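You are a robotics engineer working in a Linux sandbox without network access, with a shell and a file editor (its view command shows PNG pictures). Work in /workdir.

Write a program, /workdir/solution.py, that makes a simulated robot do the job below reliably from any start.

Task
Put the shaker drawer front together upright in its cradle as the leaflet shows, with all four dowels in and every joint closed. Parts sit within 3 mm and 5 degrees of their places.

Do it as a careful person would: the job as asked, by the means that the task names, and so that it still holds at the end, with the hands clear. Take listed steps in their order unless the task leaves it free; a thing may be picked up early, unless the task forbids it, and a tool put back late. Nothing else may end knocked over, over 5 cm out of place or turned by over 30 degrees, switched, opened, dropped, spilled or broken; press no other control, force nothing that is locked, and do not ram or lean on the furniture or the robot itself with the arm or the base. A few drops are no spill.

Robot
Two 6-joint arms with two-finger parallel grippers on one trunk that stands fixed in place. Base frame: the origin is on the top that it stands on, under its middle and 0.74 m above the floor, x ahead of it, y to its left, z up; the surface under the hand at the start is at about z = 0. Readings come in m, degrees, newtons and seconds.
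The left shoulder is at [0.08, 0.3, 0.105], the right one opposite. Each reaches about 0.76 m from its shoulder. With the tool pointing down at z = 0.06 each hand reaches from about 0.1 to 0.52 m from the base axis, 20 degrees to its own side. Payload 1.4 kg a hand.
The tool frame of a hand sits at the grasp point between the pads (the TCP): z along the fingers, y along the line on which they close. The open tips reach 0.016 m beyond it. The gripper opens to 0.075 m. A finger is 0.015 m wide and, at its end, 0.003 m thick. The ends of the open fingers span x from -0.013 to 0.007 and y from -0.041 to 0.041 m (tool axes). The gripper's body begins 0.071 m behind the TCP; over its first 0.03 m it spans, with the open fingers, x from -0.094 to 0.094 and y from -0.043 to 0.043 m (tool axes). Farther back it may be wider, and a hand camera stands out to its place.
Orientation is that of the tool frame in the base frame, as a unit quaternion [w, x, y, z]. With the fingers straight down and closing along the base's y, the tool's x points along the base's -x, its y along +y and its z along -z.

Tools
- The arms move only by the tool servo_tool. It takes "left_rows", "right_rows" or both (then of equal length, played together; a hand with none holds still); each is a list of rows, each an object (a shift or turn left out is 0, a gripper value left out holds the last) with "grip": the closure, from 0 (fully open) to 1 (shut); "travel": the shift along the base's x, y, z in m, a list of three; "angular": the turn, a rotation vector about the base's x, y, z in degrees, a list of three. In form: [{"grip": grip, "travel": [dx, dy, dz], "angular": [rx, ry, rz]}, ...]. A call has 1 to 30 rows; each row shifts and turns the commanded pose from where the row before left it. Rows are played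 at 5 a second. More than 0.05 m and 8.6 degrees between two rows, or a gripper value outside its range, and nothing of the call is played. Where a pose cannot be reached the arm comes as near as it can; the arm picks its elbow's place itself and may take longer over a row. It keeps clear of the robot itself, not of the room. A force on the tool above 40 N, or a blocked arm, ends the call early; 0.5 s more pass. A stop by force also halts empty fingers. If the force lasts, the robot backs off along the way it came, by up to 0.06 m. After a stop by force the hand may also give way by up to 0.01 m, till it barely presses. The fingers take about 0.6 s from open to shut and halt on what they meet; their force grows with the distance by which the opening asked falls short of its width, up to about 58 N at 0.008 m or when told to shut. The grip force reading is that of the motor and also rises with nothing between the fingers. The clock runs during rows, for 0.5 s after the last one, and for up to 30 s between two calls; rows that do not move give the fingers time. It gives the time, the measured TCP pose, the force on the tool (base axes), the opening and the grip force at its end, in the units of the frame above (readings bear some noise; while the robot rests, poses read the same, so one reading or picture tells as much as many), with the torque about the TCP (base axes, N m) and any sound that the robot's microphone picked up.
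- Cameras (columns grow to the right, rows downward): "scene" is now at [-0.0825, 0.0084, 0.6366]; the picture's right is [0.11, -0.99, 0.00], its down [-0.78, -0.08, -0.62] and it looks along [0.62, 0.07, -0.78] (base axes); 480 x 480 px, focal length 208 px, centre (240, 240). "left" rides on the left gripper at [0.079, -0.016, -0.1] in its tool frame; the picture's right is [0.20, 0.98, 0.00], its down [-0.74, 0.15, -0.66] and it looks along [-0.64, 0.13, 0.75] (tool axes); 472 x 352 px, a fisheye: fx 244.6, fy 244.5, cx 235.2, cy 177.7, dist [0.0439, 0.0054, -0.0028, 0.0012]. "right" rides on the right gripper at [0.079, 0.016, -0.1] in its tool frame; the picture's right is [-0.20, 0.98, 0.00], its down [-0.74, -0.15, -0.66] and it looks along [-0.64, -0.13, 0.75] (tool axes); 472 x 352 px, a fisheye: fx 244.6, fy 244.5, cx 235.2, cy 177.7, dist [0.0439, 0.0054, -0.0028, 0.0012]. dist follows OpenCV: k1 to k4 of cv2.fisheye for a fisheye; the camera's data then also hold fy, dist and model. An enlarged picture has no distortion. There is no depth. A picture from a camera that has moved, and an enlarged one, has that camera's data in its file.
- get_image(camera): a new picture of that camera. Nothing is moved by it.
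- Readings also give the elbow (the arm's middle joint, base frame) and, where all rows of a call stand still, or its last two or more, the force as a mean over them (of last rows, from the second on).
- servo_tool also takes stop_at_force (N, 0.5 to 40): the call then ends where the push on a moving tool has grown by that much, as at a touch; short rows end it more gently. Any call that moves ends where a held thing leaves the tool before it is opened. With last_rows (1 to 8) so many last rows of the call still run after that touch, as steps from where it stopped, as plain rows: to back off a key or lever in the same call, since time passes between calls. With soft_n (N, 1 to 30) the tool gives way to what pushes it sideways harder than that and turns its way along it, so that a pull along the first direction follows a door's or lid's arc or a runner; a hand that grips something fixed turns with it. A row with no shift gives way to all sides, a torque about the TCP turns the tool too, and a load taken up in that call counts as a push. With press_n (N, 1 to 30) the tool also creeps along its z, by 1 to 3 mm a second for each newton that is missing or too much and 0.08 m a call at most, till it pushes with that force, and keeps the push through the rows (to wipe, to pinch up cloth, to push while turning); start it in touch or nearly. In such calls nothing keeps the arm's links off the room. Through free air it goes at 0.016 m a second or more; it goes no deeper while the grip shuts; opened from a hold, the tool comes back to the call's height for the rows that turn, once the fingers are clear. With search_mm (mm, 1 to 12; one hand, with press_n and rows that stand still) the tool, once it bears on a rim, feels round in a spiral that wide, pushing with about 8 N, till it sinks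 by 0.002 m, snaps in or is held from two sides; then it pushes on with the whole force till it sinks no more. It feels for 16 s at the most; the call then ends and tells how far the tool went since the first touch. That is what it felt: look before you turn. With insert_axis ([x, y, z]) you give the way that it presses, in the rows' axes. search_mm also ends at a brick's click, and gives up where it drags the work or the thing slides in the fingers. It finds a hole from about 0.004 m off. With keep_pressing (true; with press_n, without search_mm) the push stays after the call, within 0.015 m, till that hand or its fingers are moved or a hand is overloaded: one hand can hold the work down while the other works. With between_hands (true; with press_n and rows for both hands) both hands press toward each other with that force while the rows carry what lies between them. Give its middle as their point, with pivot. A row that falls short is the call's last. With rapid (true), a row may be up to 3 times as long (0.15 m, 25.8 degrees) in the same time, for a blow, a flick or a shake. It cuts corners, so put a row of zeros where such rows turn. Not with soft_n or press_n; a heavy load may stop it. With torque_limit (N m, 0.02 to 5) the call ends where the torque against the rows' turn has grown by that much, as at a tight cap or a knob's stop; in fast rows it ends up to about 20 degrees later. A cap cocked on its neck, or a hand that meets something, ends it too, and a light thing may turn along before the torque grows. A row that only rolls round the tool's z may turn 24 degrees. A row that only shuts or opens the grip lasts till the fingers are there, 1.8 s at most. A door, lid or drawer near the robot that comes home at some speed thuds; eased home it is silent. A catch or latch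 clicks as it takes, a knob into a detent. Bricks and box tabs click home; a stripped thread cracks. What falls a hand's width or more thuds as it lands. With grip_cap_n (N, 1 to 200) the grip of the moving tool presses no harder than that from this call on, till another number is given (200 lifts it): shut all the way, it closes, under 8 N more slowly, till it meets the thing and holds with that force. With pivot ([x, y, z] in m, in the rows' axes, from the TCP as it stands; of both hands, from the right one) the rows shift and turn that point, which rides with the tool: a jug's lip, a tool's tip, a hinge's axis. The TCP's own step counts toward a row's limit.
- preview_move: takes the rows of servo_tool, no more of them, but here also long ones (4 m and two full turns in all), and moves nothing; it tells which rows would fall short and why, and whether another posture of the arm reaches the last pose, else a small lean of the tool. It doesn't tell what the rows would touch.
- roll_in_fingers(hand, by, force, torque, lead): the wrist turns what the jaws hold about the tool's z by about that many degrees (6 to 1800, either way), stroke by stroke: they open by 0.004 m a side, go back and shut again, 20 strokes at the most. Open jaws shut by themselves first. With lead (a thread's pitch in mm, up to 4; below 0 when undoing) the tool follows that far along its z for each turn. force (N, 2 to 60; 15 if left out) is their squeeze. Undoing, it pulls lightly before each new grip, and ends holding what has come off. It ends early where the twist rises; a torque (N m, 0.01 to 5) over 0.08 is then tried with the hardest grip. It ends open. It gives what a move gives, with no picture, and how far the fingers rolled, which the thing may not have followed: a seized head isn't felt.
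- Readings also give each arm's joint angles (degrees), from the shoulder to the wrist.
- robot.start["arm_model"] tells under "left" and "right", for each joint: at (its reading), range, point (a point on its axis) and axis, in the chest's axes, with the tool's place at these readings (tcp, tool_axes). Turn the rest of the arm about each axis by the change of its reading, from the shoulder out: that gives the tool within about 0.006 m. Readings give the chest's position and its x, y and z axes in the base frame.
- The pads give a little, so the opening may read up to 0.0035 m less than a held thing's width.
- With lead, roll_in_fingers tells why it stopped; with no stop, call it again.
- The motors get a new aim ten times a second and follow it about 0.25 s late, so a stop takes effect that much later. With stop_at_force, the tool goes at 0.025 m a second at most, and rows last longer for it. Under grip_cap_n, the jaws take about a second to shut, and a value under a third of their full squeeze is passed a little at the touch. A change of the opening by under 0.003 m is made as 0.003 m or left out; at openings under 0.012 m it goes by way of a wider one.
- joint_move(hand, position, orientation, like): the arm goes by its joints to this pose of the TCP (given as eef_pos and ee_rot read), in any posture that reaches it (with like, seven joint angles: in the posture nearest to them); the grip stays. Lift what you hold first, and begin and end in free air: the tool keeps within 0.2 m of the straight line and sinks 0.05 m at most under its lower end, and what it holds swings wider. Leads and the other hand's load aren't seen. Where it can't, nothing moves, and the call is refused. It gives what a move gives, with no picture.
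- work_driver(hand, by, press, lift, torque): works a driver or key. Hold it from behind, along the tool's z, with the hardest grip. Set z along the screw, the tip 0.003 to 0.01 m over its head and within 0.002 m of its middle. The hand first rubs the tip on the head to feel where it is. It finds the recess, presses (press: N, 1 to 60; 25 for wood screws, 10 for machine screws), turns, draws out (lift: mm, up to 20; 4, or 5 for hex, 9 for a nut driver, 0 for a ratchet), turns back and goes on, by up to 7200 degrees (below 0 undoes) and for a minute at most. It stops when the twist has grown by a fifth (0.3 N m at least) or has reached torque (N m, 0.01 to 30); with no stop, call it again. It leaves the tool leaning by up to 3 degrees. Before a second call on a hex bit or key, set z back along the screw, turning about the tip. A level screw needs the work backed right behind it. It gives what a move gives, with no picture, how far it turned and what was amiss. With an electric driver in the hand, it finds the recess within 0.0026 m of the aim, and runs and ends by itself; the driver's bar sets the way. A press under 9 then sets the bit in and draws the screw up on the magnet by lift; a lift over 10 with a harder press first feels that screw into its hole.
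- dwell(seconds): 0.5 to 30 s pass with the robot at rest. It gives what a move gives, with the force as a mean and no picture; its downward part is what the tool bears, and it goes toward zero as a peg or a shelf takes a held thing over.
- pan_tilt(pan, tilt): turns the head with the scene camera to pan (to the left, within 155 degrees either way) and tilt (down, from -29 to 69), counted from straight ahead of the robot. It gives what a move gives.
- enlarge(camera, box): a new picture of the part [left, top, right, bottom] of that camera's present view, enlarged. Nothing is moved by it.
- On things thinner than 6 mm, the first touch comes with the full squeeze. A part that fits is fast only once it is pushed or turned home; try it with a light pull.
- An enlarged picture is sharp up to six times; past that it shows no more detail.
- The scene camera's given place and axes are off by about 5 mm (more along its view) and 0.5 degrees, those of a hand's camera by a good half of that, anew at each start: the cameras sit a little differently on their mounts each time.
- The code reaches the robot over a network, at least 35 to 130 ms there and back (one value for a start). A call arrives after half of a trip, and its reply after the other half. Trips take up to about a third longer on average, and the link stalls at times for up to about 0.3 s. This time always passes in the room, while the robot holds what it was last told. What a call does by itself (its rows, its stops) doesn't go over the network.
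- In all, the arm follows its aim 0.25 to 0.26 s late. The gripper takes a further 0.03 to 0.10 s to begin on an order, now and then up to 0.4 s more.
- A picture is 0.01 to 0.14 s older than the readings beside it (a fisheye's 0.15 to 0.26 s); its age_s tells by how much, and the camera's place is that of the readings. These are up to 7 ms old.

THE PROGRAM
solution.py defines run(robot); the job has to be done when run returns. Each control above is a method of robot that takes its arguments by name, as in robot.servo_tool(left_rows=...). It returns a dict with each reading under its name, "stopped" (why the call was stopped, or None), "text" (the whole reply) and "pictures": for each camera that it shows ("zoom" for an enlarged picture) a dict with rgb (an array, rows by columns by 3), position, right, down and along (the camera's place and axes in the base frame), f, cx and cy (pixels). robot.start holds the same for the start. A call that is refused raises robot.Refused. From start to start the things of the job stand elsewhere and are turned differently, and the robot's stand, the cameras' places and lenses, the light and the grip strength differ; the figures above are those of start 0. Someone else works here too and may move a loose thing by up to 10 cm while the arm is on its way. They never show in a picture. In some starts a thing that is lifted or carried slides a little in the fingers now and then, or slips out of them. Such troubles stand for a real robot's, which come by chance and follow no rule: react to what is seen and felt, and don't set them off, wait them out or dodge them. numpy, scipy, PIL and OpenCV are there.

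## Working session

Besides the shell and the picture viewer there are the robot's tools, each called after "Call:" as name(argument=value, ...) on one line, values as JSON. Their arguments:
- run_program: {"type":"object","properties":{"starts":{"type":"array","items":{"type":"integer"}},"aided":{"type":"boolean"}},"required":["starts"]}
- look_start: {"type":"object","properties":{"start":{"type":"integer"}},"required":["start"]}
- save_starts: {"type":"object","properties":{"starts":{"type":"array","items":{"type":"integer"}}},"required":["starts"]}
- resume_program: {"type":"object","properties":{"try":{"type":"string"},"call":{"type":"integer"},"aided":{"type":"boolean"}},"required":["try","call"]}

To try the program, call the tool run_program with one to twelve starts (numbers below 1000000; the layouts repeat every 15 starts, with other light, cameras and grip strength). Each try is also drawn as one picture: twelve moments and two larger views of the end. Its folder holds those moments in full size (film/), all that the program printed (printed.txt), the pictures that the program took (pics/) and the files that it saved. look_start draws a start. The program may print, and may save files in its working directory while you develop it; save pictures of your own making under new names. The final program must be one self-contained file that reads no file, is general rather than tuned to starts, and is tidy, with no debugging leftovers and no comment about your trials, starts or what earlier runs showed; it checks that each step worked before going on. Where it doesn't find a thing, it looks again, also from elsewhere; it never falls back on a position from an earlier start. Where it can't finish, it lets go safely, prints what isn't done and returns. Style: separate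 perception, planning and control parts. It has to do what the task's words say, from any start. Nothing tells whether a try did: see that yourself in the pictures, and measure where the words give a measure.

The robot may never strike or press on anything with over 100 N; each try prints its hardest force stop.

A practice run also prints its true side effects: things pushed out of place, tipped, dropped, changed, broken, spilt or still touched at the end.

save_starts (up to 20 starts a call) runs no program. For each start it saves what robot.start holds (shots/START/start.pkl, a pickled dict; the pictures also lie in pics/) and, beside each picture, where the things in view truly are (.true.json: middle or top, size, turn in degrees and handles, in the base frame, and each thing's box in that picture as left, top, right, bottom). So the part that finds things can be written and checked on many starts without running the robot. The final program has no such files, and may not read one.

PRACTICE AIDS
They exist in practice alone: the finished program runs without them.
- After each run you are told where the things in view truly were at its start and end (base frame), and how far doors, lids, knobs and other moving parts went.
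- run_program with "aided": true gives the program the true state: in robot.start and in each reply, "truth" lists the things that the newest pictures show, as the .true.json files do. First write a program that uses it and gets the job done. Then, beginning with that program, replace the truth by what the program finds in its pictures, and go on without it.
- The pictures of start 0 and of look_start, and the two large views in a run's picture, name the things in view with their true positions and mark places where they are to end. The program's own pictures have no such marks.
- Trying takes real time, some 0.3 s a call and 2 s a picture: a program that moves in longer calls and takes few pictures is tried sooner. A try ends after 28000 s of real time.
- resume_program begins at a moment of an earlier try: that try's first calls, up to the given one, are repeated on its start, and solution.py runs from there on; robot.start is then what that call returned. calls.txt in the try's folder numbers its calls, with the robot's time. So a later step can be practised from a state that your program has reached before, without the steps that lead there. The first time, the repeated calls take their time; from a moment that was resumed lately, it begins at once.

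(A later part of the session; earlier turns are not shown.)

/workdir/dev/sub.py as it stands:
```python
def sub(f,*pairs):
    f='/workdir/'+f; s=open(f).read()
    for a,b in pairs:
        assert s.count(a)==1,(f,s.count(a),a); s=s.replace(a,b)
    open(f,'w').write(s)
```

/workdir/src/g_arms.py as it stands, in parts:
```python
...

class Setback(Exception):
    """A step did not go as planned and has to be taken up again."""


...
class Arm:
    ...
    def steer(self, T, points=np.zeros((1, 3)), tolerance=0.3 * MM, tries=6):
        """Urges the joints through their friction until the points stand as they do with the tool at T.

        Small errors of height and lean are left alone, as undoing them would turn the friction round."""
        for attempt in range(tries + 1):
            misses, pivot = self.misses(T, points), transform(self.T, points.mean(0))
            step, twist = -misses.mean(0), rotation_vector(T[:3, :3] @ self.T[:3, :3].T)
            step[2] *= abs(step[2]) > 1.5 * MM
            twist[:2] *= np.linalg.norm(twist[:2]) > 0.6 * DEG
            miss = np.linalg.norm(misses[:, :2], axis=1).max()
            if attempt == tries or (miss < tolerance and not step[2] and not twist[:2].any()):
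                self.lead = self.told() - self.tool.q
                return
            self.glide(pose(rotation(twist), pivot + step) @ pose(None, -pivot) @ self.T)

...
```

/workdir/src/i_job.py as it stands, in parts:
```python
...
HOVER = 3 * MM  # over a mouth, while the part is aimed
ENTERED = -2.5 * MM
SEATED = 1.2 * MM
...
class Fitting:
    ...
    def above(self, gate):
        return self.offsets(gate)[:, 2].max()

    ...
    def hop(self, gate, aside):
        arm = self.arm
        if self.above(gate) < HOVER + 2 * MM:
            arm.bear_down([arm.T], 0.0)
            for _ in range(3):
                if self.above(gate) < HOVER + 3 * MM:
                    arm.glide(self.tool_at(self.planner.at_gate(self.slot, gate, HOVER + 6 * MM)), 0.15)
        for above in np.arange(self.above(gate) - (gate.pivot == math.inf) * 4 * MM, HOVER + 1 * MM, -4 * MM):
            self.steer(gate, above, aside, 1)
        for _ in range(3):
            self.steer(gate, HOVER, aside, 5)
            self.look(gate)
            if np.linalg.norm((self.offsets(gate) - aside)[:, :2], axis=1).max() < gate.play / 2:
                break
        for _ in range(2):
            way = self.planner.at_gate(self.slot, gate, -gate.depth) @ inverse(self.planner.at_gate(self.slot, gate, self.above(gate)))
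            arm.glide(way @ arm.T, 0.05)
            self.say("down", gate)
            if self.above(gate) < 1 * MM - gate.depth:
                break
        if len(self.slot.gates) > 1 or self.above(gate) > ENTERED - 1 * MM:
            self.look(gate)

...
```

```bash
cd /workdir && cat src/e_space.py src/c_search.py
```

```text
from d_world import *
# ======================================================================================
# Planning: free space and paths through it
# ======================================================================================

PARKED = np.radians([0, -35, 95, 15, 0, 0])
LINKS = [Shape([box((-r, r), (-r, r), (-r, length + r), "robot")]) for r, length in ((42, 264), (38, 252), (45, 74))]
ARM_FOOT = Shape([box((-48, 48), (-48, 48), (0, 140), "robot"), box((-40, 40), (-100, 100), (0, 8), "robot")])
POLE = Shape([box((-25, 25), (-25, 25), (0, 700), "robot"), box((-50, 50), (-50, 50), (0, 60), "robot")])
STALK = Shape([box((-15, 70), (-22, 22), (-140, -112), "robot"), box((62, 96), (-32, 32), (-120, -83), "robot")])
NOTICED = 0.04  # clearances beyond this are all alike


def gripper_bodies(frame, opening, offset):
    """The gripper as bodies on a frame; `offset` is the tool's pose in that frame."""
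    return [Body("finger", FINGERS[side], frame, offset @ shift(y=side * opening / 2)) for side in SIDES] + [
        Body("palm", PALM, frame, offset)]


def link_bodies(chain, q):
    """The links of an arm between its foot and its gripper."""
    pitches = (q[1], q[1] + q[2] - chain.elbow_kink, q[1:4].sum())
    return [Body("link", shape, Frame(pose(about(2, q[0]) @ about(1, pitch), place)))
            for shape, pitch, place in zip(LINKS, pitches, chain.joints_at(q))]


def tool_spheres(opening, camera):
    """Centres and radii of spheres that cover the gripper, in the tool's axes."""
    fingers = np.vstack([FINGERS[side].skin(0.012) + [0, side * opening / 2, 0] for side in SIDES])
    palm = np.array(list(itertools.product((-75, -40, -5), (-28, 0, 28), (-85,)))) * MM
    motor = np.array([(-44, 0, z) for z in (-115, -145)]) * MM
    stalk = np.linspace(motor[1], camera, 6)[2:-1]
    groups = ((fingers, np.clip(-0.08 * fingers[:, 2], 1 * MM, 4 * MM)), (palm, 0.026), (motor, 0.038),
              (stalk, 0.013), (camera[None], 0.022))
    return np.vstack([g for g, _ in groups]), np.concatenate([np.broadcast_to(r, len(g)) for g, r in groups])


class Obstacles:
    """Bodies as sets of boxes, and perhaps the table, for telling how far spheres are from them."""

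    def __init__(self, bodies, table=None):
        self.table, self.bodies = table, []
        for body in bodies:
            corners = transform(body.T, body.shape.corners)
            boxes = [(s.centre, s.half) for s in body.shape.solids]
            self.bodies.append((corners.min(0), corners.max(0), inverse(body.T), *map(np.array, zip(*boxes))))

    def gaps(self, centres, radii):
        """The least gap for each row of spheres."""
        gaps = np.full(centres.shape[:2], NOTICED)
        if self.table is not None:
            beyond = np.maximum(self.table[0, 1] - centres[..., 1], centres[..., 1] - self.table[1, 1])
            gaps = np.minimum(gaps, np.minimum(centres[..., 2], 0.08 - beyond) - radii)
        flat, reach = centres.reshape(-1, 3), np.broadcast_to(radii, gaps.shape).reshape(-1)
        low, high, gaps = flat - (reach + NOTICED)[:, None], flat + (reach + NOTICED)[:, None], gaps.reshape(-1)
        lowest, highest = low.min(0), high.max(0)
        for body_low, body_high, to_body, middles, halves in self.bodies:
            if (lowest < body_high).all() and (highest > body_low).all():
                near = np.flatnonzero((low < body_high).all(1) & (high > body_low).all(1))
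                out = np.abs(transform(to_body, flat[near])[:, None] - middles) - halves
                distance = np.linalg.norm(np.maximum(out, 0), axis=2) + np.minimum(out.max(2), 0)
                gaps[near] = np.minimum(gaps[near], distance.min(1) - reach[near])
        return gaps.reshape(centres.shape[:2]).min(1)


class Space:
    """Tells how clear one arm, with its gripper and load, is of the things around it."""

    def __init__(self, chain, spheres, obstacles):
        self.chain, self.obstacles = chain, obstacles
        self.centres, self.radii = spheres

    def clearance(self, q):
        """The least gap in each of the postures q."""
        tool, joints = placed(self.chain.forward(q), self.centres), self.chain.joints_at(q)
        share = np.linspace(0, 1, 7)[:, None]
        arm = np.concatenate([joints[:, i, None] * (1 - share) + joints[:, i + 1, None] * share for i in (0, 1)], 1)
        outward = (about(2, q[:, 0]) @ about(1, q[:, 1:4].sum(1)))[:, :, 0]
        wrist = np.stack([joints[:, 3], joints[:, 3] - 0.06 * outward], 1)
        foot = np.broadcast_to(self.chain.base * np.array([[1, 1, 0.3], [1, 1, 0.8]]), (len(q), 2, 3))
        own = np.concatenate([foot, arm[:, :11]], 1)
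        squares = (tool ** 2).sum(2)[:, :, None] + (own ** 2).sum(2)[:, None] - 2 * tool @ own.transpose(0, 2, 1)
        to_own = (np.sqrt(np.maximum(squares.min(2), 0)) - self.radii).min(1) - 0.048
        return np.minimum.reduce([to_own, self.obstacles.gaps(tool, self.radii),
                                  self.obstacles.gaps(np.concatenate([arm[:, 3:], wrist], 1), 0.045)])


def joint_line(a, b, step=2 * DEG):
    return np.linspace(a, b, 2 + int(np.abs(b - a).max() / step))


class PathFinder:
    """Joint paths that keep a wide berth, except near their ends, where less may be all there is."""

    def __init__(self, space, start, goal, berth):
        self.space, self.chain, self.ends, self.berth = space, space.chain, np.array([start, goal]), berth
        self.end_gaps = np.minimum(space.clearance(self.ends), berth) - 3 * MM
        self.end_margins = np.minimum(self.chain.margin(self.ends), 2 * DEG) - 0.5 * DEG
        self.random = np.random.default_rng(0)

    def is_free(self, a, b):
        q = joint_line(a, b)
        away = np.abs(q[:, None] - self.ends).max(2)
        if (self.chain.margin(q) < self.end_margins.min()).any():
            return False
        wrists = self.chain.joints_at(q)[:, 3] - self.chain.base
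        if (wrists[:, 0] * np.cos(q[:, 0]) + wrists[:, 1] * np.sin(q[:, 0]) < 0.06).any():
            return False
        needed = np.minimum((self.end_gaps + 0.05 * away).min(1), self.berth)
        return all((self.space.clearance(q[part]) >= needed[part]).all()
                   for part in (slice(2, None, 4), slice(None)) if len(q[part]))

    def find(self, tries=400):
        """Grows a tree of postures from either end until they meet. None if they do not."""
        start, goal = self.ends
        if self.is_free(start, goal):
            return [start, goal]
        for via in self._raised_routes():
            route = [start, *via, goal]
            if all(self.is_free(a, b) for a, b in zip(route, route[1:])):
                return self._shortened(route)
        trees = [[(end, None)] for end in self.ends]
        for attempt in range(tries):
            near = self.ends[attempt % 2] + self.random.normal(0, 0.1 + 0.5 * self.random.random(), 6)
            tip = self._grow(trees[attempt % 2], np.clip(near, self.chain.low, self.chain.high), 25 * DEG)
            joined = tip and self._grow(trees[1 - attempt % 2], tip[0], math.inf)
            if joined:
                first, second = (tip, joined) if attempt % 2 == 0 else (joined, tip)
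                return self._shortened(self._branch(first)[::-1] + self._branch(second)[1:])
        return None

    def _raised_routes(self):
        for lift in (10, 20, 35):
            yield [np.clip(q + np.radians([0, -lift, 0, 0, 0, 0]), self.chain.low, self.chain.high) for q in self.ends]

    def _grow(self, tree, toward, stride):
        parent = min(tree, key=lambda node: np.linalg.norm(node[0] - toward))
        q = parent[0] + (toward - parent[0]) * min(1.0, stride / max(np.abs(toward - parent[0]).max(), 1e-9))
        if not self.is_free(parent[0], q):
            return None
        tree.append((q, parent))
        return tree[-1]

    @staticmethod
    def _branch(node):
        postures = []
        while node:
            postures.append(node[0])
            node = node[1]
        return postures

    def _shortened(self, route):
        kept = [0]
        while kept[-1] < len(route) - 1:
            kept.append(next(i for i in range(len(route) - 1, kept[-1], -1)
                             if i == kept[-1] + 1 or self.is_free(route[kept[-1]], route[i])))
        return [route[i] for i in kept]
from b_edges import *
# ======================================================================================
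# Perception: searching the table for things whose place is not known
# ======================================================================================

WORK_AREA = np.array([[-0.3, -1.1], [0.95, 1.1]])
TINT_SPREAD = np.array([0.04, 0.05, 0.06], np.float32)


def grid_over(area, spacing):
    xs, ys = (np.arange(low, high, spacing) for low, high in area.T)
    return np.stack(np.meshgrid(xs, ys, indexing="ij"), -1)


class TableMap:
    """How likely each pixel of an overview is to show each material, and how far the table reaches."""

    def __init__(self, picture):
        self.picture = picture
        tints = tint_of(cv2.GaussianBlur(picture.rgb.astype(np.float32), (0, 0), 1.0))
        grid = grid_over(WORK_AREA, 0.01)
        grid = np.dstack([grid, np.zeros(grid.shape[:2])])
        samples = self._lookup(tints, grid[(grid[..., 0] > 0.1) & (np.abs(grid[..., 1]) < 0.5)], np.nan)
        tints -= np.median(samples[samples[:, 0] < np.nanpercentile(samples[:, 0], 20) + 0.06], axis=0)
        distances = np.array([np.min([(((tints - tint) / TINT_SPREAD) ** 2).sum(-1) for tint in pair], axis=0)
                              for pair in TINT_TABLE[:ROOM].astype(np.float32)])
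        distances[TABLE] *= 0.4
        likelihood = np.exp(-0.5 * (distances - distances.min(0)))
        self.maps = dict(zip(MATERIALS, likelihood / likelihood.sum(0)))
        self.maps["panel"] = self.maps["paper"] = self.maps["panel"] + self.maps["paper"]
        patches, _ = ndimage.label(ndimage.binary_opening(self.at("table", grid) > 0.5, np.ones((3, 3))))
        top = grid[(patches > 0) & (np.bincount(patches.ravel())[patches] > 60)][:, :2]
        self.table = np.percentile(top, (0.5, 99.5), axis=0) + [[-0.01], [0.01]]

    def _lookup(self, image, points, outside):
        pixels = self.picture.project(points)
        inside = self.picture.contains(pixels)
        columns, rows = np.moveaxis(np.where(inside[..., None], pixels, 0).astype(int), -1, 0)
        values = image[rows, columns]
        values[~inside] = outside
        return values

    def at(self, material, points):
        return self._lookup(self.maps[material], points, 0.0)

    def explain(self, shape, T):
        """Takes the pixels of a known thing out of the search."""
        outline = cv2.convexHull((self.picture.project(transform(T, shape.corners)) - 0.5).round().astype(np.int32))
        for material, likelihood in self.maps.items():
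            if material != "table":
                cv2.fillConvexPoly(likelihood, outline, 0.0)

    def merits(self, shape, attitude, places):
        """How well the box around a shape matches the picture at each (x, y, yaw), from 0 to 1."""
        middle, half = (shape.low + shape.high) / 2, (shape.high - shape.low) / 2
        signs, faces, lengths = [], [], []
        for axis, a, b in itertools.product(range(3), SIDES, SIDES):
            count = 1 + int(half[axis] / 0.035)
            for along in (np.arange(count) + 0.5) / count * 2 - 1:
                signs.append(np.roll([along, a, b], axis))
                faces.append(((axis + 1) % 3 + 3 * (a > 0), (axis + 2) % 3 + 3 * (b > 0)))
                lengths.append(half[axis] / count)
        signs, faces = np.array(signs), np.array(faces)
        yaws = about(2, places[:, 2])
        R = yaws @ attitude[:3, :3]
        centres = yaws @ transform(attitude, middle) + places * [1, 1, 0]
        eye = np.einsum("nji,nj->ni", R, self.picture.frame.T[:3, 3] - centres)
        facing = np.c_[eye < -half, eye > half]
        weights = (facing[:, faces[:, 0]] != facing[:, faces[:, 1]]) * lengths

        def seen(material, points):
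            return self.at(material, centres[:, None] + points @ R.transpose(0, 2, 1))

        inner, outer = signs * np.maximum(half - 4 * MM, 0.3 * half), signs * (half + 6 * MM)
        rim = seen(shape.material, inner) * (1 - seen(shape.material, outer)) * (0.4 + 0.6 * seen("table", outer))
        filled = seen(shape.material, inner[::3] * 0.5).mean(1)
        return 0.8 * (rim * weights).sum(1) / weights.sum(1) + 0.2 * filled

    def find(self, shape, attitude, contents=(), yaws=(-math.pi, 0.0)):
        """The best pose on the table, and its merit, for a shape that rests in the given attitude.

        `contents` lists what stands in it, as shapes with their poses in the shape's axes."""
        def merits_of(places):
            own = np.concatenate([self.merits(shape, attitude, chunk)
                                  for chunk in np.array_split(places, len(places) // 4000 + 1)])
            best = np.argsort(-own)[:3000]
            if contents:
                held = np.mean([self.merits(part, attitude @ at, places[best]) for part, at in contents], axis=0)
                return places[best], np.sqrt(own[best] * held)
            return places[best], own[best]

        size = np.linalg.norm(shape.high - shape.low)
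        spacing, turn_step = np.clip(size / 25, 3 * MM, 12 * MM), min(0.025 / size, 15 * DEG)
        grid = grid_over(self.table + [[0.03], [-0.03]], spacing).reshape(-1, 2)
        middle = np.c_[grid, np.full(len(grid), transform(attitude, (shape.low + shape.high) / 2)[2])]
        likely = sum(self.at(material, middle) for material in {shape.material, *(p.material for p, _ in contents)})
        grid = grid[likely > 0.4]
        if not len(grid):
            return attitude, 0.0
        places, merits = merits_of(np.vstack([np.c_[grid, np.full(len(grid), yaw)]
                                              for yaw in np.arange(*yaws, turn_step)]))
        steps = np.array(list(itertools.product((-1, 0, 1), repeat=3))) * (spacing, spacing, turn_step)
        for scale in (0.5, 0.3, 0.15):
            places, merits = merits_of((places[np.argsort(-merits)[:25], None] + scale * steps).reshape(-1, 3))
        return flat_pose(*places[merits.argmax()]) @ attitude, merits.max()
```

```bash
cd /workdir && cat src/b_edges.py
```

```text
from a_geometry import *
# ======================================================================================
# Perception: pictures, and fitting the drawings to the edges in them
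# ======================================================================================

# A tint is log red/green, log blue/green and, with little weight, log brightness. These are the
# tints of each material's upright and level faces, less that of the table.
TINTS = {"table": ((0.0, 0.0, -0.08), (0.0, 0.0, 0.0)),
         "wood": ((0.28, -0.17, 0.0), (0.21, -0.05, 0.12)),
         "brown": ((0.38, -0.18, -0.14), (0.38, -0.13, -0.03)),
         "dowel": ((0.51, -0.37, -0.06), (0.38, -0.18, 0.08)),
         "panel": ((0.18, 0.06, -0.04), (0.17, 0.06, 0.05)),
         "paper": ((0.16, 0.06, 0.06), (0.16, 0.06, 0.11)),
         "robot": ((0.17, 0.08, -0.2), (0.17, 0.08, -0.15)),
         "room": ((0.17, 0.06, 0.03), (0.17, 0.06, 0.03))}
MATERIALS = list(TINTS)
TINT_TABLE = np.array(list(TINTS.values()))
CLEAR_CUT = 0.09  # the least change of tint by which an edge is known from a shadow
TABLE, ROBOT, ROOM = (MATERIALS.index(name) for name in ("table", "robot", "room"))


class Frame:
    """A pose that a fit may change."""

    def __init__(self, T):
        self.T = np.array(T)


class Body:
    """A shape that rides on a frame."""

    def __init__(self, name, shape, frame, offset=None):
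        self.name, self.shape, self.frame = name, shape, frame
        self.offset = np.eye(4) if offset is None else offset

    @property
    def T(self):
        return self.frame.T @ self.offset


class Picture:
    """An image with its lens model; `frame` is the pose of the camera that took it."""

    def __init__(self, data, frame=None):
        self.rgb = np.asarray(data["rgb"])
        self.height, self.width = self.rgb.shape[:2]
        self.focal = np.array([data["f"], data.get("fy", data["f"])], float)
        self.fisheye = np.array(data["dist"], float) if data.get("model") == "fisheye" else None
        self.centre = np.array([data["cx"], data["cy"]], float)
        axes = np.array([data["right"], data["down"], data["along"]], float).T
        self.given = pose(Rotation.from_matrix(axes).as_matrix(), data["position"])
        self.frame = frame or Frame(self.given)
        self._smoothed = {}

    def _bend(self, angle):
        return angle * np.polyval(np.r_[self.fisheye[::-1], 1.0], angle ** 2)

    def pixels(self, local):
        """Pixel coordinates of points in the camera's own axes."""
        if self.fisheye is None:
            return self.centre + self.focal * local[..., :2] / np.maximum(local[..., 2:], 1e-4)
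        across = np.maximum(np.linalg.norm(local[..., :2], axis=-1, keepdims=True), 1e-9)
        return self.centre + self.focal * local[..., :2] / across * self._bend(np.arctan2(across, local[..., 2:]))

    def project(self, points):
        return self.pixels(transform(inverse(self.frame.T), points))

    def rays(self, pixels):
        """Unit directions, in the world's axes, that the pixels look along."""
        xy = (pixels - self.centre) / self.focal
        if self.fisheye is None:
            local = unit(np.c_[xy, np.ones(len(xy))])
        else:
            bent = np.maximum(np.linalg.norm(xy, axis=1, keepdims=True), 1e-9)
            angle = bent.copy()
            for _ in range(6):
                angle *= bent / self._bend(angle)
            local = np.c_[xy / bent * np.sin(angle), np.cos(angle)]
        return local @ self.frame.T[:3, :3].T

    def contains(self, pixels, border=0.0):
        return np.all((pixels > border) & (pixels < np.array([self.width, self.height]) - border), axis=-1)

    def colours(self, pixels, blur=0.7):
        """Smoothed colour at the pixels (any leading shape)."""
        if blur not in self._smoothed:
            self._smoothed[blur] = cv2.GaussianBlur(self.rgb.astype(np.float32), (0, 0), blur)
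        at = (pixels - 0.5).astype(np.float32)
        at = at.reshape(len(at), -1, 2)
        found = cv2.remap(self._smoothed[blur], at[..., 0], at[..., 1], cv2.INTER_CUBIC,
                          borderMode=cv2.BORDER_REPLICATE)
        return np.maximum(found, 0).reshape(pixels.shape[:-1] + (3,))


def tint_of(colours):
    logs = np.log(colours + 6.0)
    return np.stack([logs[..., 0] - logs[..., 1], logs[..., 2] - logs[..., 1], 0.2 * logs[..., 1]], -1)


def cast(origin, directions, bodies):
    """What each ray meets first: distance, material, surface normal and index of the body."""
    count = len(directions)
    distance, material, owner = np.full(count, 9.0), np.full(count, ROOM), np.full(count, -1)
    normal = np.tile(UP, (count, 1))
    for index, body in enumerate(bodies):
        T = body.T
        start, along = transform(inverse(T), origin), directions @ T[:3, :3]
        for solid in body.shape.solids:
            to_centre = solid.centre - start
            near = np.flatnonzero(to_centre @ to_centre - (along @ to_centre) ** 2 < solid.radius ** 2)
            if not len(near):
                continue
            slope = along[near] @ solid.planes[:, :3].T
            slope[np.abs(slope) < 1e-12] = 1e-12
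            reach = -(solid.planes[:, :3] @ start + solid.planes[:, 3]) / slope
            entering = np.where(slope < 0, reach, -np.inf)
            face, enter = entering.argmax(1), entering.max(1)
            hit = (enter < np.where(slope > 0, reach, np.inf).min(1)) & (enter > 0) & (enter < distance[near])
            rays = near[hit]
            distance[rays], material[rays], owner[rays] = enter[hit], MATERIALS.index(solid.material), index
            normal[rays] = solid.planes[face[hit], :3] @ T[:3, :3].T
    return distance, material, normal, owner


class Outline:
    """Points on those edges of a body that a picture should show, and the change of tint across each."""

    def __init__(self, picture, body, scene, spacing=7.0, gap=2.5):
        self.picture, self.body = picture, body
        eye = picture.frame.T[:3, 3]
        points, tangents, edge, share = self._spread(body.shape, transform(inverse(body.T), eye), spacing)
        self.points, self.tangents, self.edge, self.share = points, tangents, edge, share
        self.contrast, self.trust = np.zeros((len(points), 3)), np.ones(len(points))
        self.is_clear = np.zeros(len(points), bool)
        pixels, normals = self.in_picture()
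        inside = picture.contains(pixels, 4.0) & (self.local()[:, 2] > 0.02)
        self._keep(inside)
        pixels, normals = pixels[inside], normals[inside]
        if not len(pixels):
            return
        offsets = np.array([-gap, -0.3, 0.0, 0.3, gap])
        probes = pixels[:, None] + offsets[:, None] * normals[:, None]
        rays = picture.rays(probes.reshape(-1, 2))
        distance, material, surface, _ = (a.reshape((len(pixels), 5) + a.shape[1:]) for a in cast(eye, rays, scene))
        hits = rays.reshape(-1, 5, 3) * distance[..., None]

        def same_face(i, j):
            return ((material[:, i] == material[:, j]) & ((surface[:, i] * surface[:, j]).sum(1) > 0.9)
                    & (np.abs(((hits[:, i] - hits[:, j]) * surface[:, i]).sum(1)) < 0.5 * MM))

        seen = distance[:, 2] > np.linalg.norm(self.local(), axis=1) - 0.3 * MM
        distinct = ~same_face(1, 3) | body.shape.is_rim[self.edge]
        is_round = material == MATERIALS.index("dowel")
        alone = ((same_face(0, 1) | is_round[:, :2].all(1)) & (same_face(3, 4) | is_round[:, 3:].all(1)))
        boundary = (material[:, 1] != material[:, 3]) & (material[:, 0] == material[:, 1]) & (material[:, 3] == material[:, 4])
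        tints = TINT_TABLE[material, (surface[..., 2] > 0.6).astype(int)]
        self.contrast = (tints[:, 3] - tints[:, 1]) * (material[:, 3] != material[:, 1])[:, None]
        self.trust = np.where(alone, 1.0, 0.15)
        self.is_clear = (np.linalg.norm(self.contrast, axis=1) > CLEAR_CUT) & (material != ROOM).all(1)
        unscreened = (material != ROBOT).all(1) | ((body.shape.material == "robot") & boundary)
        self._keep(seen & distinct & (alone | boundary) & unscreened)

    def _spread(self, shape, eye, spacing):
        ends, normals = shape.edges, shape.edge_normals
        facing = np.einsum("ekj,ej->ek", normals, eye - ends.mean(1)) > 0
        sharp = (((normals[:, 0] * normals[:, 1]).sum(1) < 0.82)
                 & (shape.rounding * self.picture.focal[0] < 2 * np.linalg.norm(eye - ends.mean(1), axis=1)))
        wanted = np.where(shape.is_rim, facing[:, 0], (facing[:, 0] != facing[:, 1]) | (facing.all(1) & sharp))
        edge = np.flatnonzero(wanted)
        a, b = ends[edge, 0], ends[edge, 1]
        span = np.arccos(np.clip((unit(a - eye) * unit(b - eye)).sum(1), -1, 1)) * self.picture.focal[0]
        counts = np.where(span > 1.0, np.clip(np.maximum(span / spacing, np.minimum(span / 3, 4)), 1, 300), 0).astype(int)
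        share = np.concatenate([(np.arange(n) + 0.5) / n for n in counts] + [[]])
        edge = np.repeat(edge, counts)
        a, b = ends[edge, 0], ends[edge, 1]
        return a + share[:, None] * (b - a), unit(b - a), edge, share

    def _keep(self, mask):
        for name in ("points", "tangents", "edge", "share", "contrast", "trust", "is_clear"):
            setattr(self, name, getattr(self, name)[mask])

    def local(self):
        return transform(inverse(self.picture.frame.T) @ self.body.T, self.points)

    def in_picture(self):
        """Where the points fall in the picture, and the edge normals there."""
        relative = inverse(self.picture.frame.T) @ self.body.T
        local = transform(relative, self.points)
        pixels = self.picture.pixels(local)
        along = self.picture.pixels(local + 1e-4 * self.tangents @ relative[:3, :3].T) - pixels
        return pixels, unit(np.c_[-along[:, 1], along[:, 0]] + 1e-12)

    def match(self, reach):
        """Looks across each point, up to `reach` pixels away, for the edge that it stands for."""
        pixels, normals = self.in_picture()
        self.normals, self.found, self.weight = normals, pixels, np.zeros(len(pixels))
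        if not len(pixels):
            return
        stride, blur = (0.5, 0.6) if reach < 7 else (1.0, 1.2)
        offsets = np.arange(-math.ceil(reach / stride) - 3, math.ceil(reach / stride) + 4) * stride
        sideways = np.c_[normals[:, 1], -normals[:, 0]][:, None] * 1.5
        line = pixels[:, None] + offsets[:, None] * normals[:, None]
        profile = sum(self.picture.colours(line + k * sideways, blur) for k in (-1, 0, 1)) / 3
        before, after = profile[:, :-4], profile[:, 4:]
        offsets = offsets[2:-2]
        strength = np.linalg.norm(after - before, axis=2)
        size = np.linalg.norm(self.contrast, axis=1, keepdims=True)
        agreement = ((tint_of(after) - tint_of(before)) * self.contrast[:, None]).sum(2) / np.maximum(size, CLEAR_CUT) ** 2
        relative = strength / (np.linalg.norm(after + before, axis=2) / 2 + 40)
        merit = np.where(size > CLEAR_CUT, np.clip(agreement / 0.35, 0, 1), 0.6 * np.clip(relative / 0.09, 0, 1) * (reach < 7))
        peak = np.zeros_like(strength, bool)
        peak[:, 1:-1] = (strength[:, 1:-1] >= strength[:, :-2]) & (strength[:, 1:-1] > strength[:, 2:])
        merit = merit * peak * (relative > 0.025) * self.picture.contains(line[:, 2:-2], 1.5)
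        best = (merit * np.sqrt(relative) * np.exp(-0.5 * (offsets / (0.7 * reach)) ** 2))[:, 1:-1].argmax(1) + 1
        rows = np.arange(len(pixels))
        left, middle, right = (strength[rows, best + k] for k in (-1, 0, 1))
        vertex = np.clip(0.5 * (left - right) / np.minimum(left - 2 * middle + right, -1e-6), -0.5, 0.5)
        self.found = pixels + (offsets[best] + vertex * stride)[:, None] * normals
        self.weight = np.where(merit[rows, best] > 0.25, merit[rows, best], 0.0) * (self.trust if reach < 7 else 1.0)

    def merits(self, poses):
        """Roughly how many of the points lie on an edge of the picture with the body in each of these poses."""
        picture = self.picture
        gap = max(2.5, 1.2 * MM * picture.focal[0] / np.median(np.linalg.norm(self.local(), axis=1)))
        pixels, across = picture.project(placed(poses, self.points)), gap * self.in_picture()[1]
        before, after = (picture.colours(pixels + e * across, round(gap / 1.6)) for e in SIDES)
        size = np.maximum(np.linalg.norm(self.contrast, axis=1), CLEAR_CUT)
        agreement = ((tint_of(after) - tint_of(before)) * self.contrast).sum(2) / size ** 2
        relative = np.linalg.norm(after - before, axis=2) / (np.linalg.norm(after + before, axis=2) / 2 + 40)
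        merit = np.where(self.is_clear, np.clip(agreement / 0.7, -1, 1), 0.5 * np.clip(relative / 0.15, 0, 1))
        return (merit * picture.contains(pixels)).sum(1)

    def misses(self):
        return ((self.picture.pixels(self.local()) - self.found) * self.normals).sum(1)

    def slopes(self):
        """How the misses change with a step of the camera's frame and of the body's frame."""
        local = self.local()
        base = self.picture.pixels(local)
        gradient = np.stack([((self.picture.pixels(local + 1e-6 * axis) - base) * self.normals).sum(1) / 1e-6
                             for axis in np.eye(3)], 1)
        in_frame = gradient @ (inverse(self.picture.frame.T) @ self.body.frame.T)[:3, :3]
        on_frame = transform(self.body.offset, self.points)
        return -np.c_[gradient, np.cross(local, gradient)], np.c_[in_frame, np.cross(on_frame, in_frame)]

    def variances(self):
        """Variance of each miss. The points of one edge share the drawing's error, so they count less."""
        group = np.where(self.body.shape.is_short[self.edge], 0, self.edge + 1)
        fellows = np.bincount(group)[group]
        drawing = 0.1 * MM * self.picture.focal[0] / np.linalg.norm(self.local(), axis=1)
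        return 0.4 ** 2 + 0.5 * fellows * (0.25 ** 2 + drawing ** 2)

    def hits(self):
        """Which points have an edge of the picture right under them."""
        return (self.weight > 0) & (np.abs(self.misses()) < 1.2)


def spread(shifts, turns):
    """Covariance of a pose from standard deviations in mm and degrees, along and about its own axes."""
    return np.diag(np.r_[np.broadcast_to(shifts, 3) * MM, np.broadcast_to(turns, 3) * DEG] ** 2)


def carried(T):
    """Matrix that turns a step of one frame into the step of a frame that rides on it at T."""
    Rt = T[:3, :3].T
    return np.block([[Rt, Rt @ np.cross(np.eye(3), T[:3, 3]).T], [np.zeros((3, 3)), Rt]])


class Tie:
    """The belief that a frame stands at `expected`, in the axes of the frame `base` or of the world."""

    def __init__(self, frame, covariance, base=None, expected=None):
        self.frame, self.base, self.information = frame, base, np.linalg.inv(covariance)
        self.expected = self.actual() if expected is None else expected

    def actual(self):
        return self.frame.T if self.base is None else inverse(self.base.T) @ self.frame.T


class Fit:
    """Moves the tied frames until the outlines of the bodies lie on the edges in the pictures."""

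    def __init__(self, views, scene, ties):
        self.views, self.scene, self.ties = views, scene, ties
        self.frames = list(dict.fromkeys(tie.frame for tie in ties))
        self.outlines, self.information = [], None

    def run(self, reaches=(14, 8, 5, 3, 2)):
        for reach in reaches:
            outlines = (Outline(picture, body, self.scene) for picture, bodies in self.views for body in bodies)
            self.outlines = [outline for outline in outlines if len(outline.points)]
            for outline in self.outlines:
                outline.match(reach)
            for _ in range(3):
                self._improve(max(reach / 2.5, 0.8))
        return self

    def _columns(self, count, *slopes):
        J = np.zeros((count, 6 * len(self.frames)))
        for frame, slope in slopes:
            if frame in self.frames:
                first = 6 * self.frames.index(frame)
                J[:, first:first + 6] += slope
        return J

    def _improve(self, tolerance):
        H, g = 0.0, 0.0
        for tie in self.ties:
            J = self._columns(6, (tie.frame, np.eye(6)), (tie.base, -carried(tie.actual())))
            H = H + J.T @ tie.information @ J
            g = g - J.T @ tie.information @ step_between(tie.expected, tie.actual())
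        for outline in self.outlines:
            misses = outline.misses()
            weight = outline.weight / (1 + (misses / tolerance) ** 2) ** 2 / outline.variances()
            J = self._columns(len(misses), *zip((outline.picture.frame, outline.body.frame), outline.slopes()))
            H, g = H + J.T @ (J * weight[:, None]), g - J.T @ (weight * misses)
        self.information = H
        for frame, step in zip(self.frames, np.linalg.solve(H, g).reshape(-1, 6)):
            frame.T = nudged(frame.T, step)

    def covariance(self, frame, base=None):
        """Uncertainty of a frame, in the world or as seen from another frame."""
        relative = frame.T if base is None else inverse(base.T) @ frame.T
        J = self._columns(6, (frame, np.eye(6)), (base, -carried(relative)))
        return J @ np.linalg.solve(self.information, J.T)

    def support(self, body=None, picture=None):
        """The share of the clear-cut edge points that were found, and their number."""
        hits = [o.hits()[o.is_clear] for o in self.outlines if body in (None, o.body) and picture in (None, o.picture)]
        hits = np.concatenate(hits + [[]])
        return hits.sum() / (len(hits) + 1), len(hits)

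    def evidence(self):
        """Edge points that were found, less those that were not."""
        return sum((o.trust * np.where(o.hits(), np.minimum(o.weight / o.trust / 0.6, 1.0), -0.7)).sum()
                   for o in self.outlines)


def best_shift(picture, bodies, scene, reach):
    """The bodies' middle in the picture, and the shift in pixels that lays their outlines best on its edges."""
    pixels, normals, contrast = np.zeros((0, 2)), np.zeros((0, 2)), np.zeros((0, 3))
    for outline in (Outline(picture, body, scene) for body in bodies):
        if len(outline.points):
            pixels, normals, contrast = (np.vstack([old, new[outline.is_clear]]) for old, new in zip(
                (pixels, normals, contrast), outline.in_picture() + (outline.contrast,)))
    if len(pixels) < 8:
        return picture.centre, np.zeros(2)
    steps = np.arange(-reach, reach + 1, 2.0)
    shifts = np.stack(np.meshgrid(steps, steps), -1).reshape(-1, 2)
    at, across = pixels[:, None] + shifts, 3 * normals[:, None]
    change = tint_of(picture.colours(at + across, 2.0)) - tint_of(picture.colours(at - across, 2.0))
    agreement = (change * contrast[:, None]).sum(2) / (contrast ** 2).sum(1)[:, None]
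    merit = (np.clip(agreement, -0.7, 0.7) * picture.contains(at)).mean(0)
    return pixels.mean(0), shifts[(merit - 0.03 * (shifts ** 2).sum(1) / reach ** 2).argmax()]


def mosaic(wide, tiles, scale):
    """One picture, `scale` times the size of the wide one, with the enlarged tiles pasted in."""
    data = dict(wide, f=wide["f"] * scale, cx=wide["cx"] * scale, cy=wide["cy"] * scale)
    data["rgb"] = cv2.resize(np.asarray(wide["rgb"]), None, fx=scale, fy=scale, interpolation=cv2.INTER_CUBIC)
    for tile in tiles:
        k = data["f"] / tile["f"]
        placing = np.array([[k, 0, data["cx"] - 0.5 - k * (tile["cx"] - 0.5)],
                            [0, k, data["cy"] - 0.5 - k * (tile["cy"] - 0.5)]])
        pasted = data["rgb"].copy()
        cv2.warpAffine(np.asarray(tile["rgb"]), placing, pasted.shape[1::-1], pasted, cv2.INTER_LINEAR,
                       cv2.BORDER_TRANSPARENT)
        covered = (pasted != data["rgb"]).any(2)
        exposure = data["rgb"][covered].mean(0) / pasted[covered].mean(0)
        data["rgb"][covered] = np.minimum(pasted[covered] * exposure + 0.5, 255)
    return data
```

```bash
cd /workdir && ls runs | tail -5; ls runs/020*; grep -v "fit " runs/020*/printed.txt | cut -c1-220 | head -90
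```

```text
018_start4
018_start5
018_start6
019_start4
020_start4
calls.txt
film
film.png
fits
log.pkl
looks
pics
printed.txt
solution.py
state_467.pkl
state_482.pkl
state_486.pkl
state_512.pkl
state_522.pkl
state_536.pkl
state_540.pkl
state_569.pkl
state_591.pkl
state_606.pkl
state_610.pkl
state_645.pkl
@467 first upper dowel
== first upper dowel left 1.84 [ 0.   0.  15.5] 140 0.0095
groove False depth 0.02
shut 0.0081 [-1.1  2.5 -0.1]
@482 picked
as held 1.7667936738861143 detour 5.53189135092516
slid [-2.7 -1.2  2.8 -0.4  0.9 -0.1]
@486 over
look [ 10.  -47.4  17.5] h [22.5 22.4] lean [-0.2  0.2 10.5] F [1.8 0.7 1.3]
hop 0 0
steer [ 2.7  0.3 15.5] h [20.6 20.7] lean [ 0.4 -0.2 -0.1] F [-1.9 -0.3 -1.9]
steer [-0.  -0.4  9. ] h [14.1 14.1] lean [-0.1 -0.3  0.1] F [ 1.1 -0.7  0.7]
steer [-0.2  0.6  7.1] h [12.2 12.2] lean [ 0.1 -0.2  0.1] F [-0.1 -0.5  1.5]
steer [-0.3  0.4  4.4] h [9.5 9.5] lean [ 0.2 -0.2 -0.4] F [-1.1 -0.7 -1.1]
look [-7.3 -5.8  4.5] h [10.1 10.1] lean [0.1 0.5 1.1] F [-1.1 -0.7 -1.1]
steer [-0.4  0.1  2.4] h [8.1 8. ] lean [ 0.2  0.4 -0.1] F [-2.  -0.8 -1.3]
look [ 1.  -6.9  2.6] h [8.3 8.2] lean [0.1 0.7 1.4] F [-2.  -0.8 -1.3]
steer [0.4 0.1 2.3] h [7.9 7.9] lean [ 0.1  0.1 -0.1] F [-2.2 -0.6 -0.2]
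look [ 1.4  0.8 -2.5] h [8.1 8.1] lean [ 0.2  0.  -0.5] F [-2.2 -0.6 -0.2]
down [ 1.3  0.6 -3.1] h [7.5 7.5] lean [ 0.1 -0.  -0.6] F [ 0.9 -0.1  0.9]
down [ 1.7 -0.  -7.4] h [3.2 3.2] lean [-0.2 -0.2 -0.5] F [ 1.2  0.3 -0.1]
@512 entered
push 13.0 [-12.2 -17.9 -45.7] h [-35.2 -35.6] lean [-7.7  2.7  0.2] F [0.1 0.5 1.7]
look [-13.4 -18.9 -48.3] h [-37.8 -38.2] lean [-8.1  2.9  0.6] F [0.1 0.5 1.7]
eased [ -1.1  -3.5 -54. ] h [-43.4 -43.4] lean [-1.1  0.  -0.1] F [1.  0.3 0.1]
  [518] ['heard: thud']
left [  7.9  -8.2 -43.4  -1.1   0.   -4. ]
@522 second upper dowel
== second upper dowel right 0.81 [ 0.   0.  15.5] 150 0.0095
groove False depth 0.02
shut 0.0081 [0.1 2.  0.8]
@536 picked
as held 1.199134096310619 detour 4.034749617658941
@540 over
look [-0.4  1.3 15.3] h [33.4 33.5] lean [-0.4 -0.5  0.2] F [2.4 0.8 1.7]
hop 0 0
steer [ 0.3 -0.6 12.1] h [30.2 30.3] lean [-0.1 -0.3  0.1] F [1.4 0.2 0.7]
steer [-0.   0.5  8.1] h [26.2 26.3] lean [-0.1 -0.3  0.2] F [1.8 0.4 1.7]
steer [-0.1 -0.4  3.1] h [21.2 21.2] lean [ 0.1 -0.2 -0. ] F [2.4 0.7 1.1]
look [-0.4 -0.4  2.9] h [21.1 21.1] lean [ 0.1 -0.4  0.1] F [2.4 0.7 1.1]
down [-0.2 -0.2 -1.8] h [16.5 16.5] lean [ 0.5 -0.1  0.1] F [1.9 0.5 2.7]
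down [-0.3 -0.2 -2. ] h [16.3 16.3] lean [ 0.8  0.1 -0. ] F [2.7 0.2 4.1]
look [-0.4 -0.5 -1.9] h [16.5 16.5] lean [ 0.8 -0.1  0.1] F [2.7 0.2 4.1]
hop 0 1
steer [ 0.3 -0.3  5.7] h [24.1 24.1] lean [-0.  -0.1  0. ] F [-0.1  0.7  1.1]
steer [0.4 0.1 3.5] h [21.9 21.9] lean [-0.  -0.1 -0.1] F [-1.8  0.2 -2.7]
look [-0.3 -0.5 -1.9] h [22.1 22.2] lean [-0.  -0.2 -0.1] F [-1.8  0.2 -2.7]
down [-0.5 -0.8 -3.8] h [20.2 20.3] lean [-0.3 -0.3 -0.1] F [0.6 0.3 0.7]
down [-0.1 -0.8 -5.2] h [18.8 18.9] lean [-0.2 -0.3 -0.2] F [1.  0.3 1. ]
@569 entered
push 13.0 [ -1.2  -0.9 -19.6] h [4.5 4.4] lean [ 0.1  0.5 -0.1] F [ 0.9 -0.8 15. ]
look [ -0.3  -0.1 -15.5] h [3.5 3.4] lean [-0.2  0.4 -0.2] F [ 0.9 -0.8 15. ]
push 19.0 [ -0.1  -1.9 -17.5] h [1.4 1.4] lean [-0.5  0.2  0. ] F [-0.3 -1.  17.8]
look [ -0.3  -0.6 -17.8] h [1.1 1.1] lean [-0.4  0.2 -0. ] F [-0.3 -1.  17.8]
push 26.0 [  0.4  -2.  -23.3] h [-4.5 -4.4] lean [-1.2 -0.3  0.5] F [-0.9 -0.8 21.3]
look [ -0.2  -0.6 -18.8] h [0.1 0. ] lean [-0.4  0.1  0.4] F [-0.9 -0.8 21.3]
push 33.0 [ -0.4  -0.7 -19. ] h [-0.2 -0.2] lean [-0.4  0.1  0.7] F [-0.3  0.3 30.6]
look [  0.3  -1.  -19.8] h [-0.9 -0.9] lean [-0.5 -0.1  0.7] F [-0.3  0.3 30.6]
eased [ -1.5   0.7 -19. ] h [-0.1 -0.1] lean [0.  0.3 0.6] F [ 0.  -0.6  0.1]
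left [-0.6  0.2 -0.2  0.7  0.2  0.5]
@591 top rail
== top rail left 0.6 [-20.  -0.  -6.] 30 0.019
groove False depth 0.035
shut 0.0186 [-0.3  2.4 -0.5]
@606 picked
as held 0.5443372836290603 detour 4.1965743308832035
@610 over
look [ 1.   1.7 12.2  1.   2.9 13. ] h [8.6 9.4] lean [ 0.6  0.1 -0.2] F [ 3.3 -0.4  0.8]
hop 0 0
steer [ 1.1  1.1 10.7  1.1  2.2 14.7] h [ 7.1 11.1] lean [ 1.2  0.7 -0.2] F [ 1.5 -0.6  2.6]
steer [ 1.1  1.8 10.   1.1  0.2 14.2] h [ 6.5 10.5] lean [1.3 0.7 0.3] F [-1.4  1.3  1.4]
steer [ 2.9  3.4  6.9  2.9  2.1 14.2] h [ 3.4 10.5] lean [1.3 1.3 0.2] F [-0.6  1.2 15.4]
look [ 2.2  3.7  8.2  2.1  3.6 17.6] h [ 4.7 13.8] lean [ 1.6  1.6 -0. ] F [-0.6  1.2 15.4]
steer [2.5 1.9 3.4 2.5 0.8 7.6] h [-0.1  4. ] lean [0.6 0.7 0.2] F [-1.4  1.4 21.3]
look [ 4.3  4.4  7.7  4.2  3.5 17.2] h [ 4.2 13.5] lean [1.7 1.6 0.1] F [-1.4  1.4 21.3]
steer [ 4.7  4.1  6.1  4.6  2.6 14.4] h [ 2.6 10.7] lean [1.5 1.4 0.3] F [-1.4  1.1 32.3]
look [ 5.3  5.   7.2  5.2  3.6 17.9] h [ 3.7 14.2] lean [1.8 1.9 0.2] F [-1.4  1.1 32.3]
  [645] STOP stopped in row 6 (left hand): the force on the tool passed its limit at 40 N (the readings are from after the stop); the commanded pose is now the measured one
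dir/src/i_job.py", line 325, in do
    self.place(slot)
    ~~~~~~~~~~^^^^^^
  File "/workdir/src/i_job.py", line 305, in place
    fitting.enter()
    ~~~~~~~~~~~~~^^
  File "/workdir/src/i_job.py", line 183, in enter
    self.hop(gate, gate.play * spiral)
    ~~~~~~~~^^^^^^^^^^^^^^^^^^^^^^^^^^
  File "/workdir/src/i_job.py", line 203, in hop
    arm.glide(way @ arm.T, 0.05)
    ~~~~~~~~~^^^^^^^^^^^^^^^^^^^
```

```bash
cd /workdir/dev && mkdir -p ../bak/b4 && cp ../src/*.py ../bak/b4/ && cat sub.py && python - <<'E'
from sub import sub
sub('src/g_arms.py',("""            if attempt == tries or (miss < tolerance and not step[2] and not twist[:2].any()):
                self.lead""","""            if np.linalg.norm(self.force) > BLOCKED:
                return
            if attempt == tries or (miss < tolerance and not step[2] and not twist[:2].any()):
                self.lead"""),
("""class Setback(Exception):""","""BLOCKED = 10.0  # a force, in N, that the joints' friction does not explain


class Setback(Exception):"""))
sub('src/i_job.py',("ENTERED = -2.5 * MM","ENTERED = -1.5 * MM"),("self.above(gate) > ENTERED - 1 * MM","self.above(gate) > ENTERED - 2 * MM"))
E
echo '{"upto":11,"verbose":1}' > cfg.json; cat ../solution.py
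```

```text
def sub(f,*pairs):
    f='/workdir/'+f; s=open(f).read()
    for a,b in pairs:
        assert s.count(a)==1,(f,s.count(a),a); s=s.replace(a,b)
    open(f,'w').write(s)
import sys; sys.path[:0]=['/workdir/dev','/workdir/src']
import harness as H
def body(job,fresh,cfg):
    if fresh:
        job.hands.raise_arms(); job.eyes.survey()
    for slot in job.slots[:cfg['upto']]:
        if not slot.is_done:
            H.mark(slot.name); job.do(slot)
def run(robot): H.session(robot,body)
```

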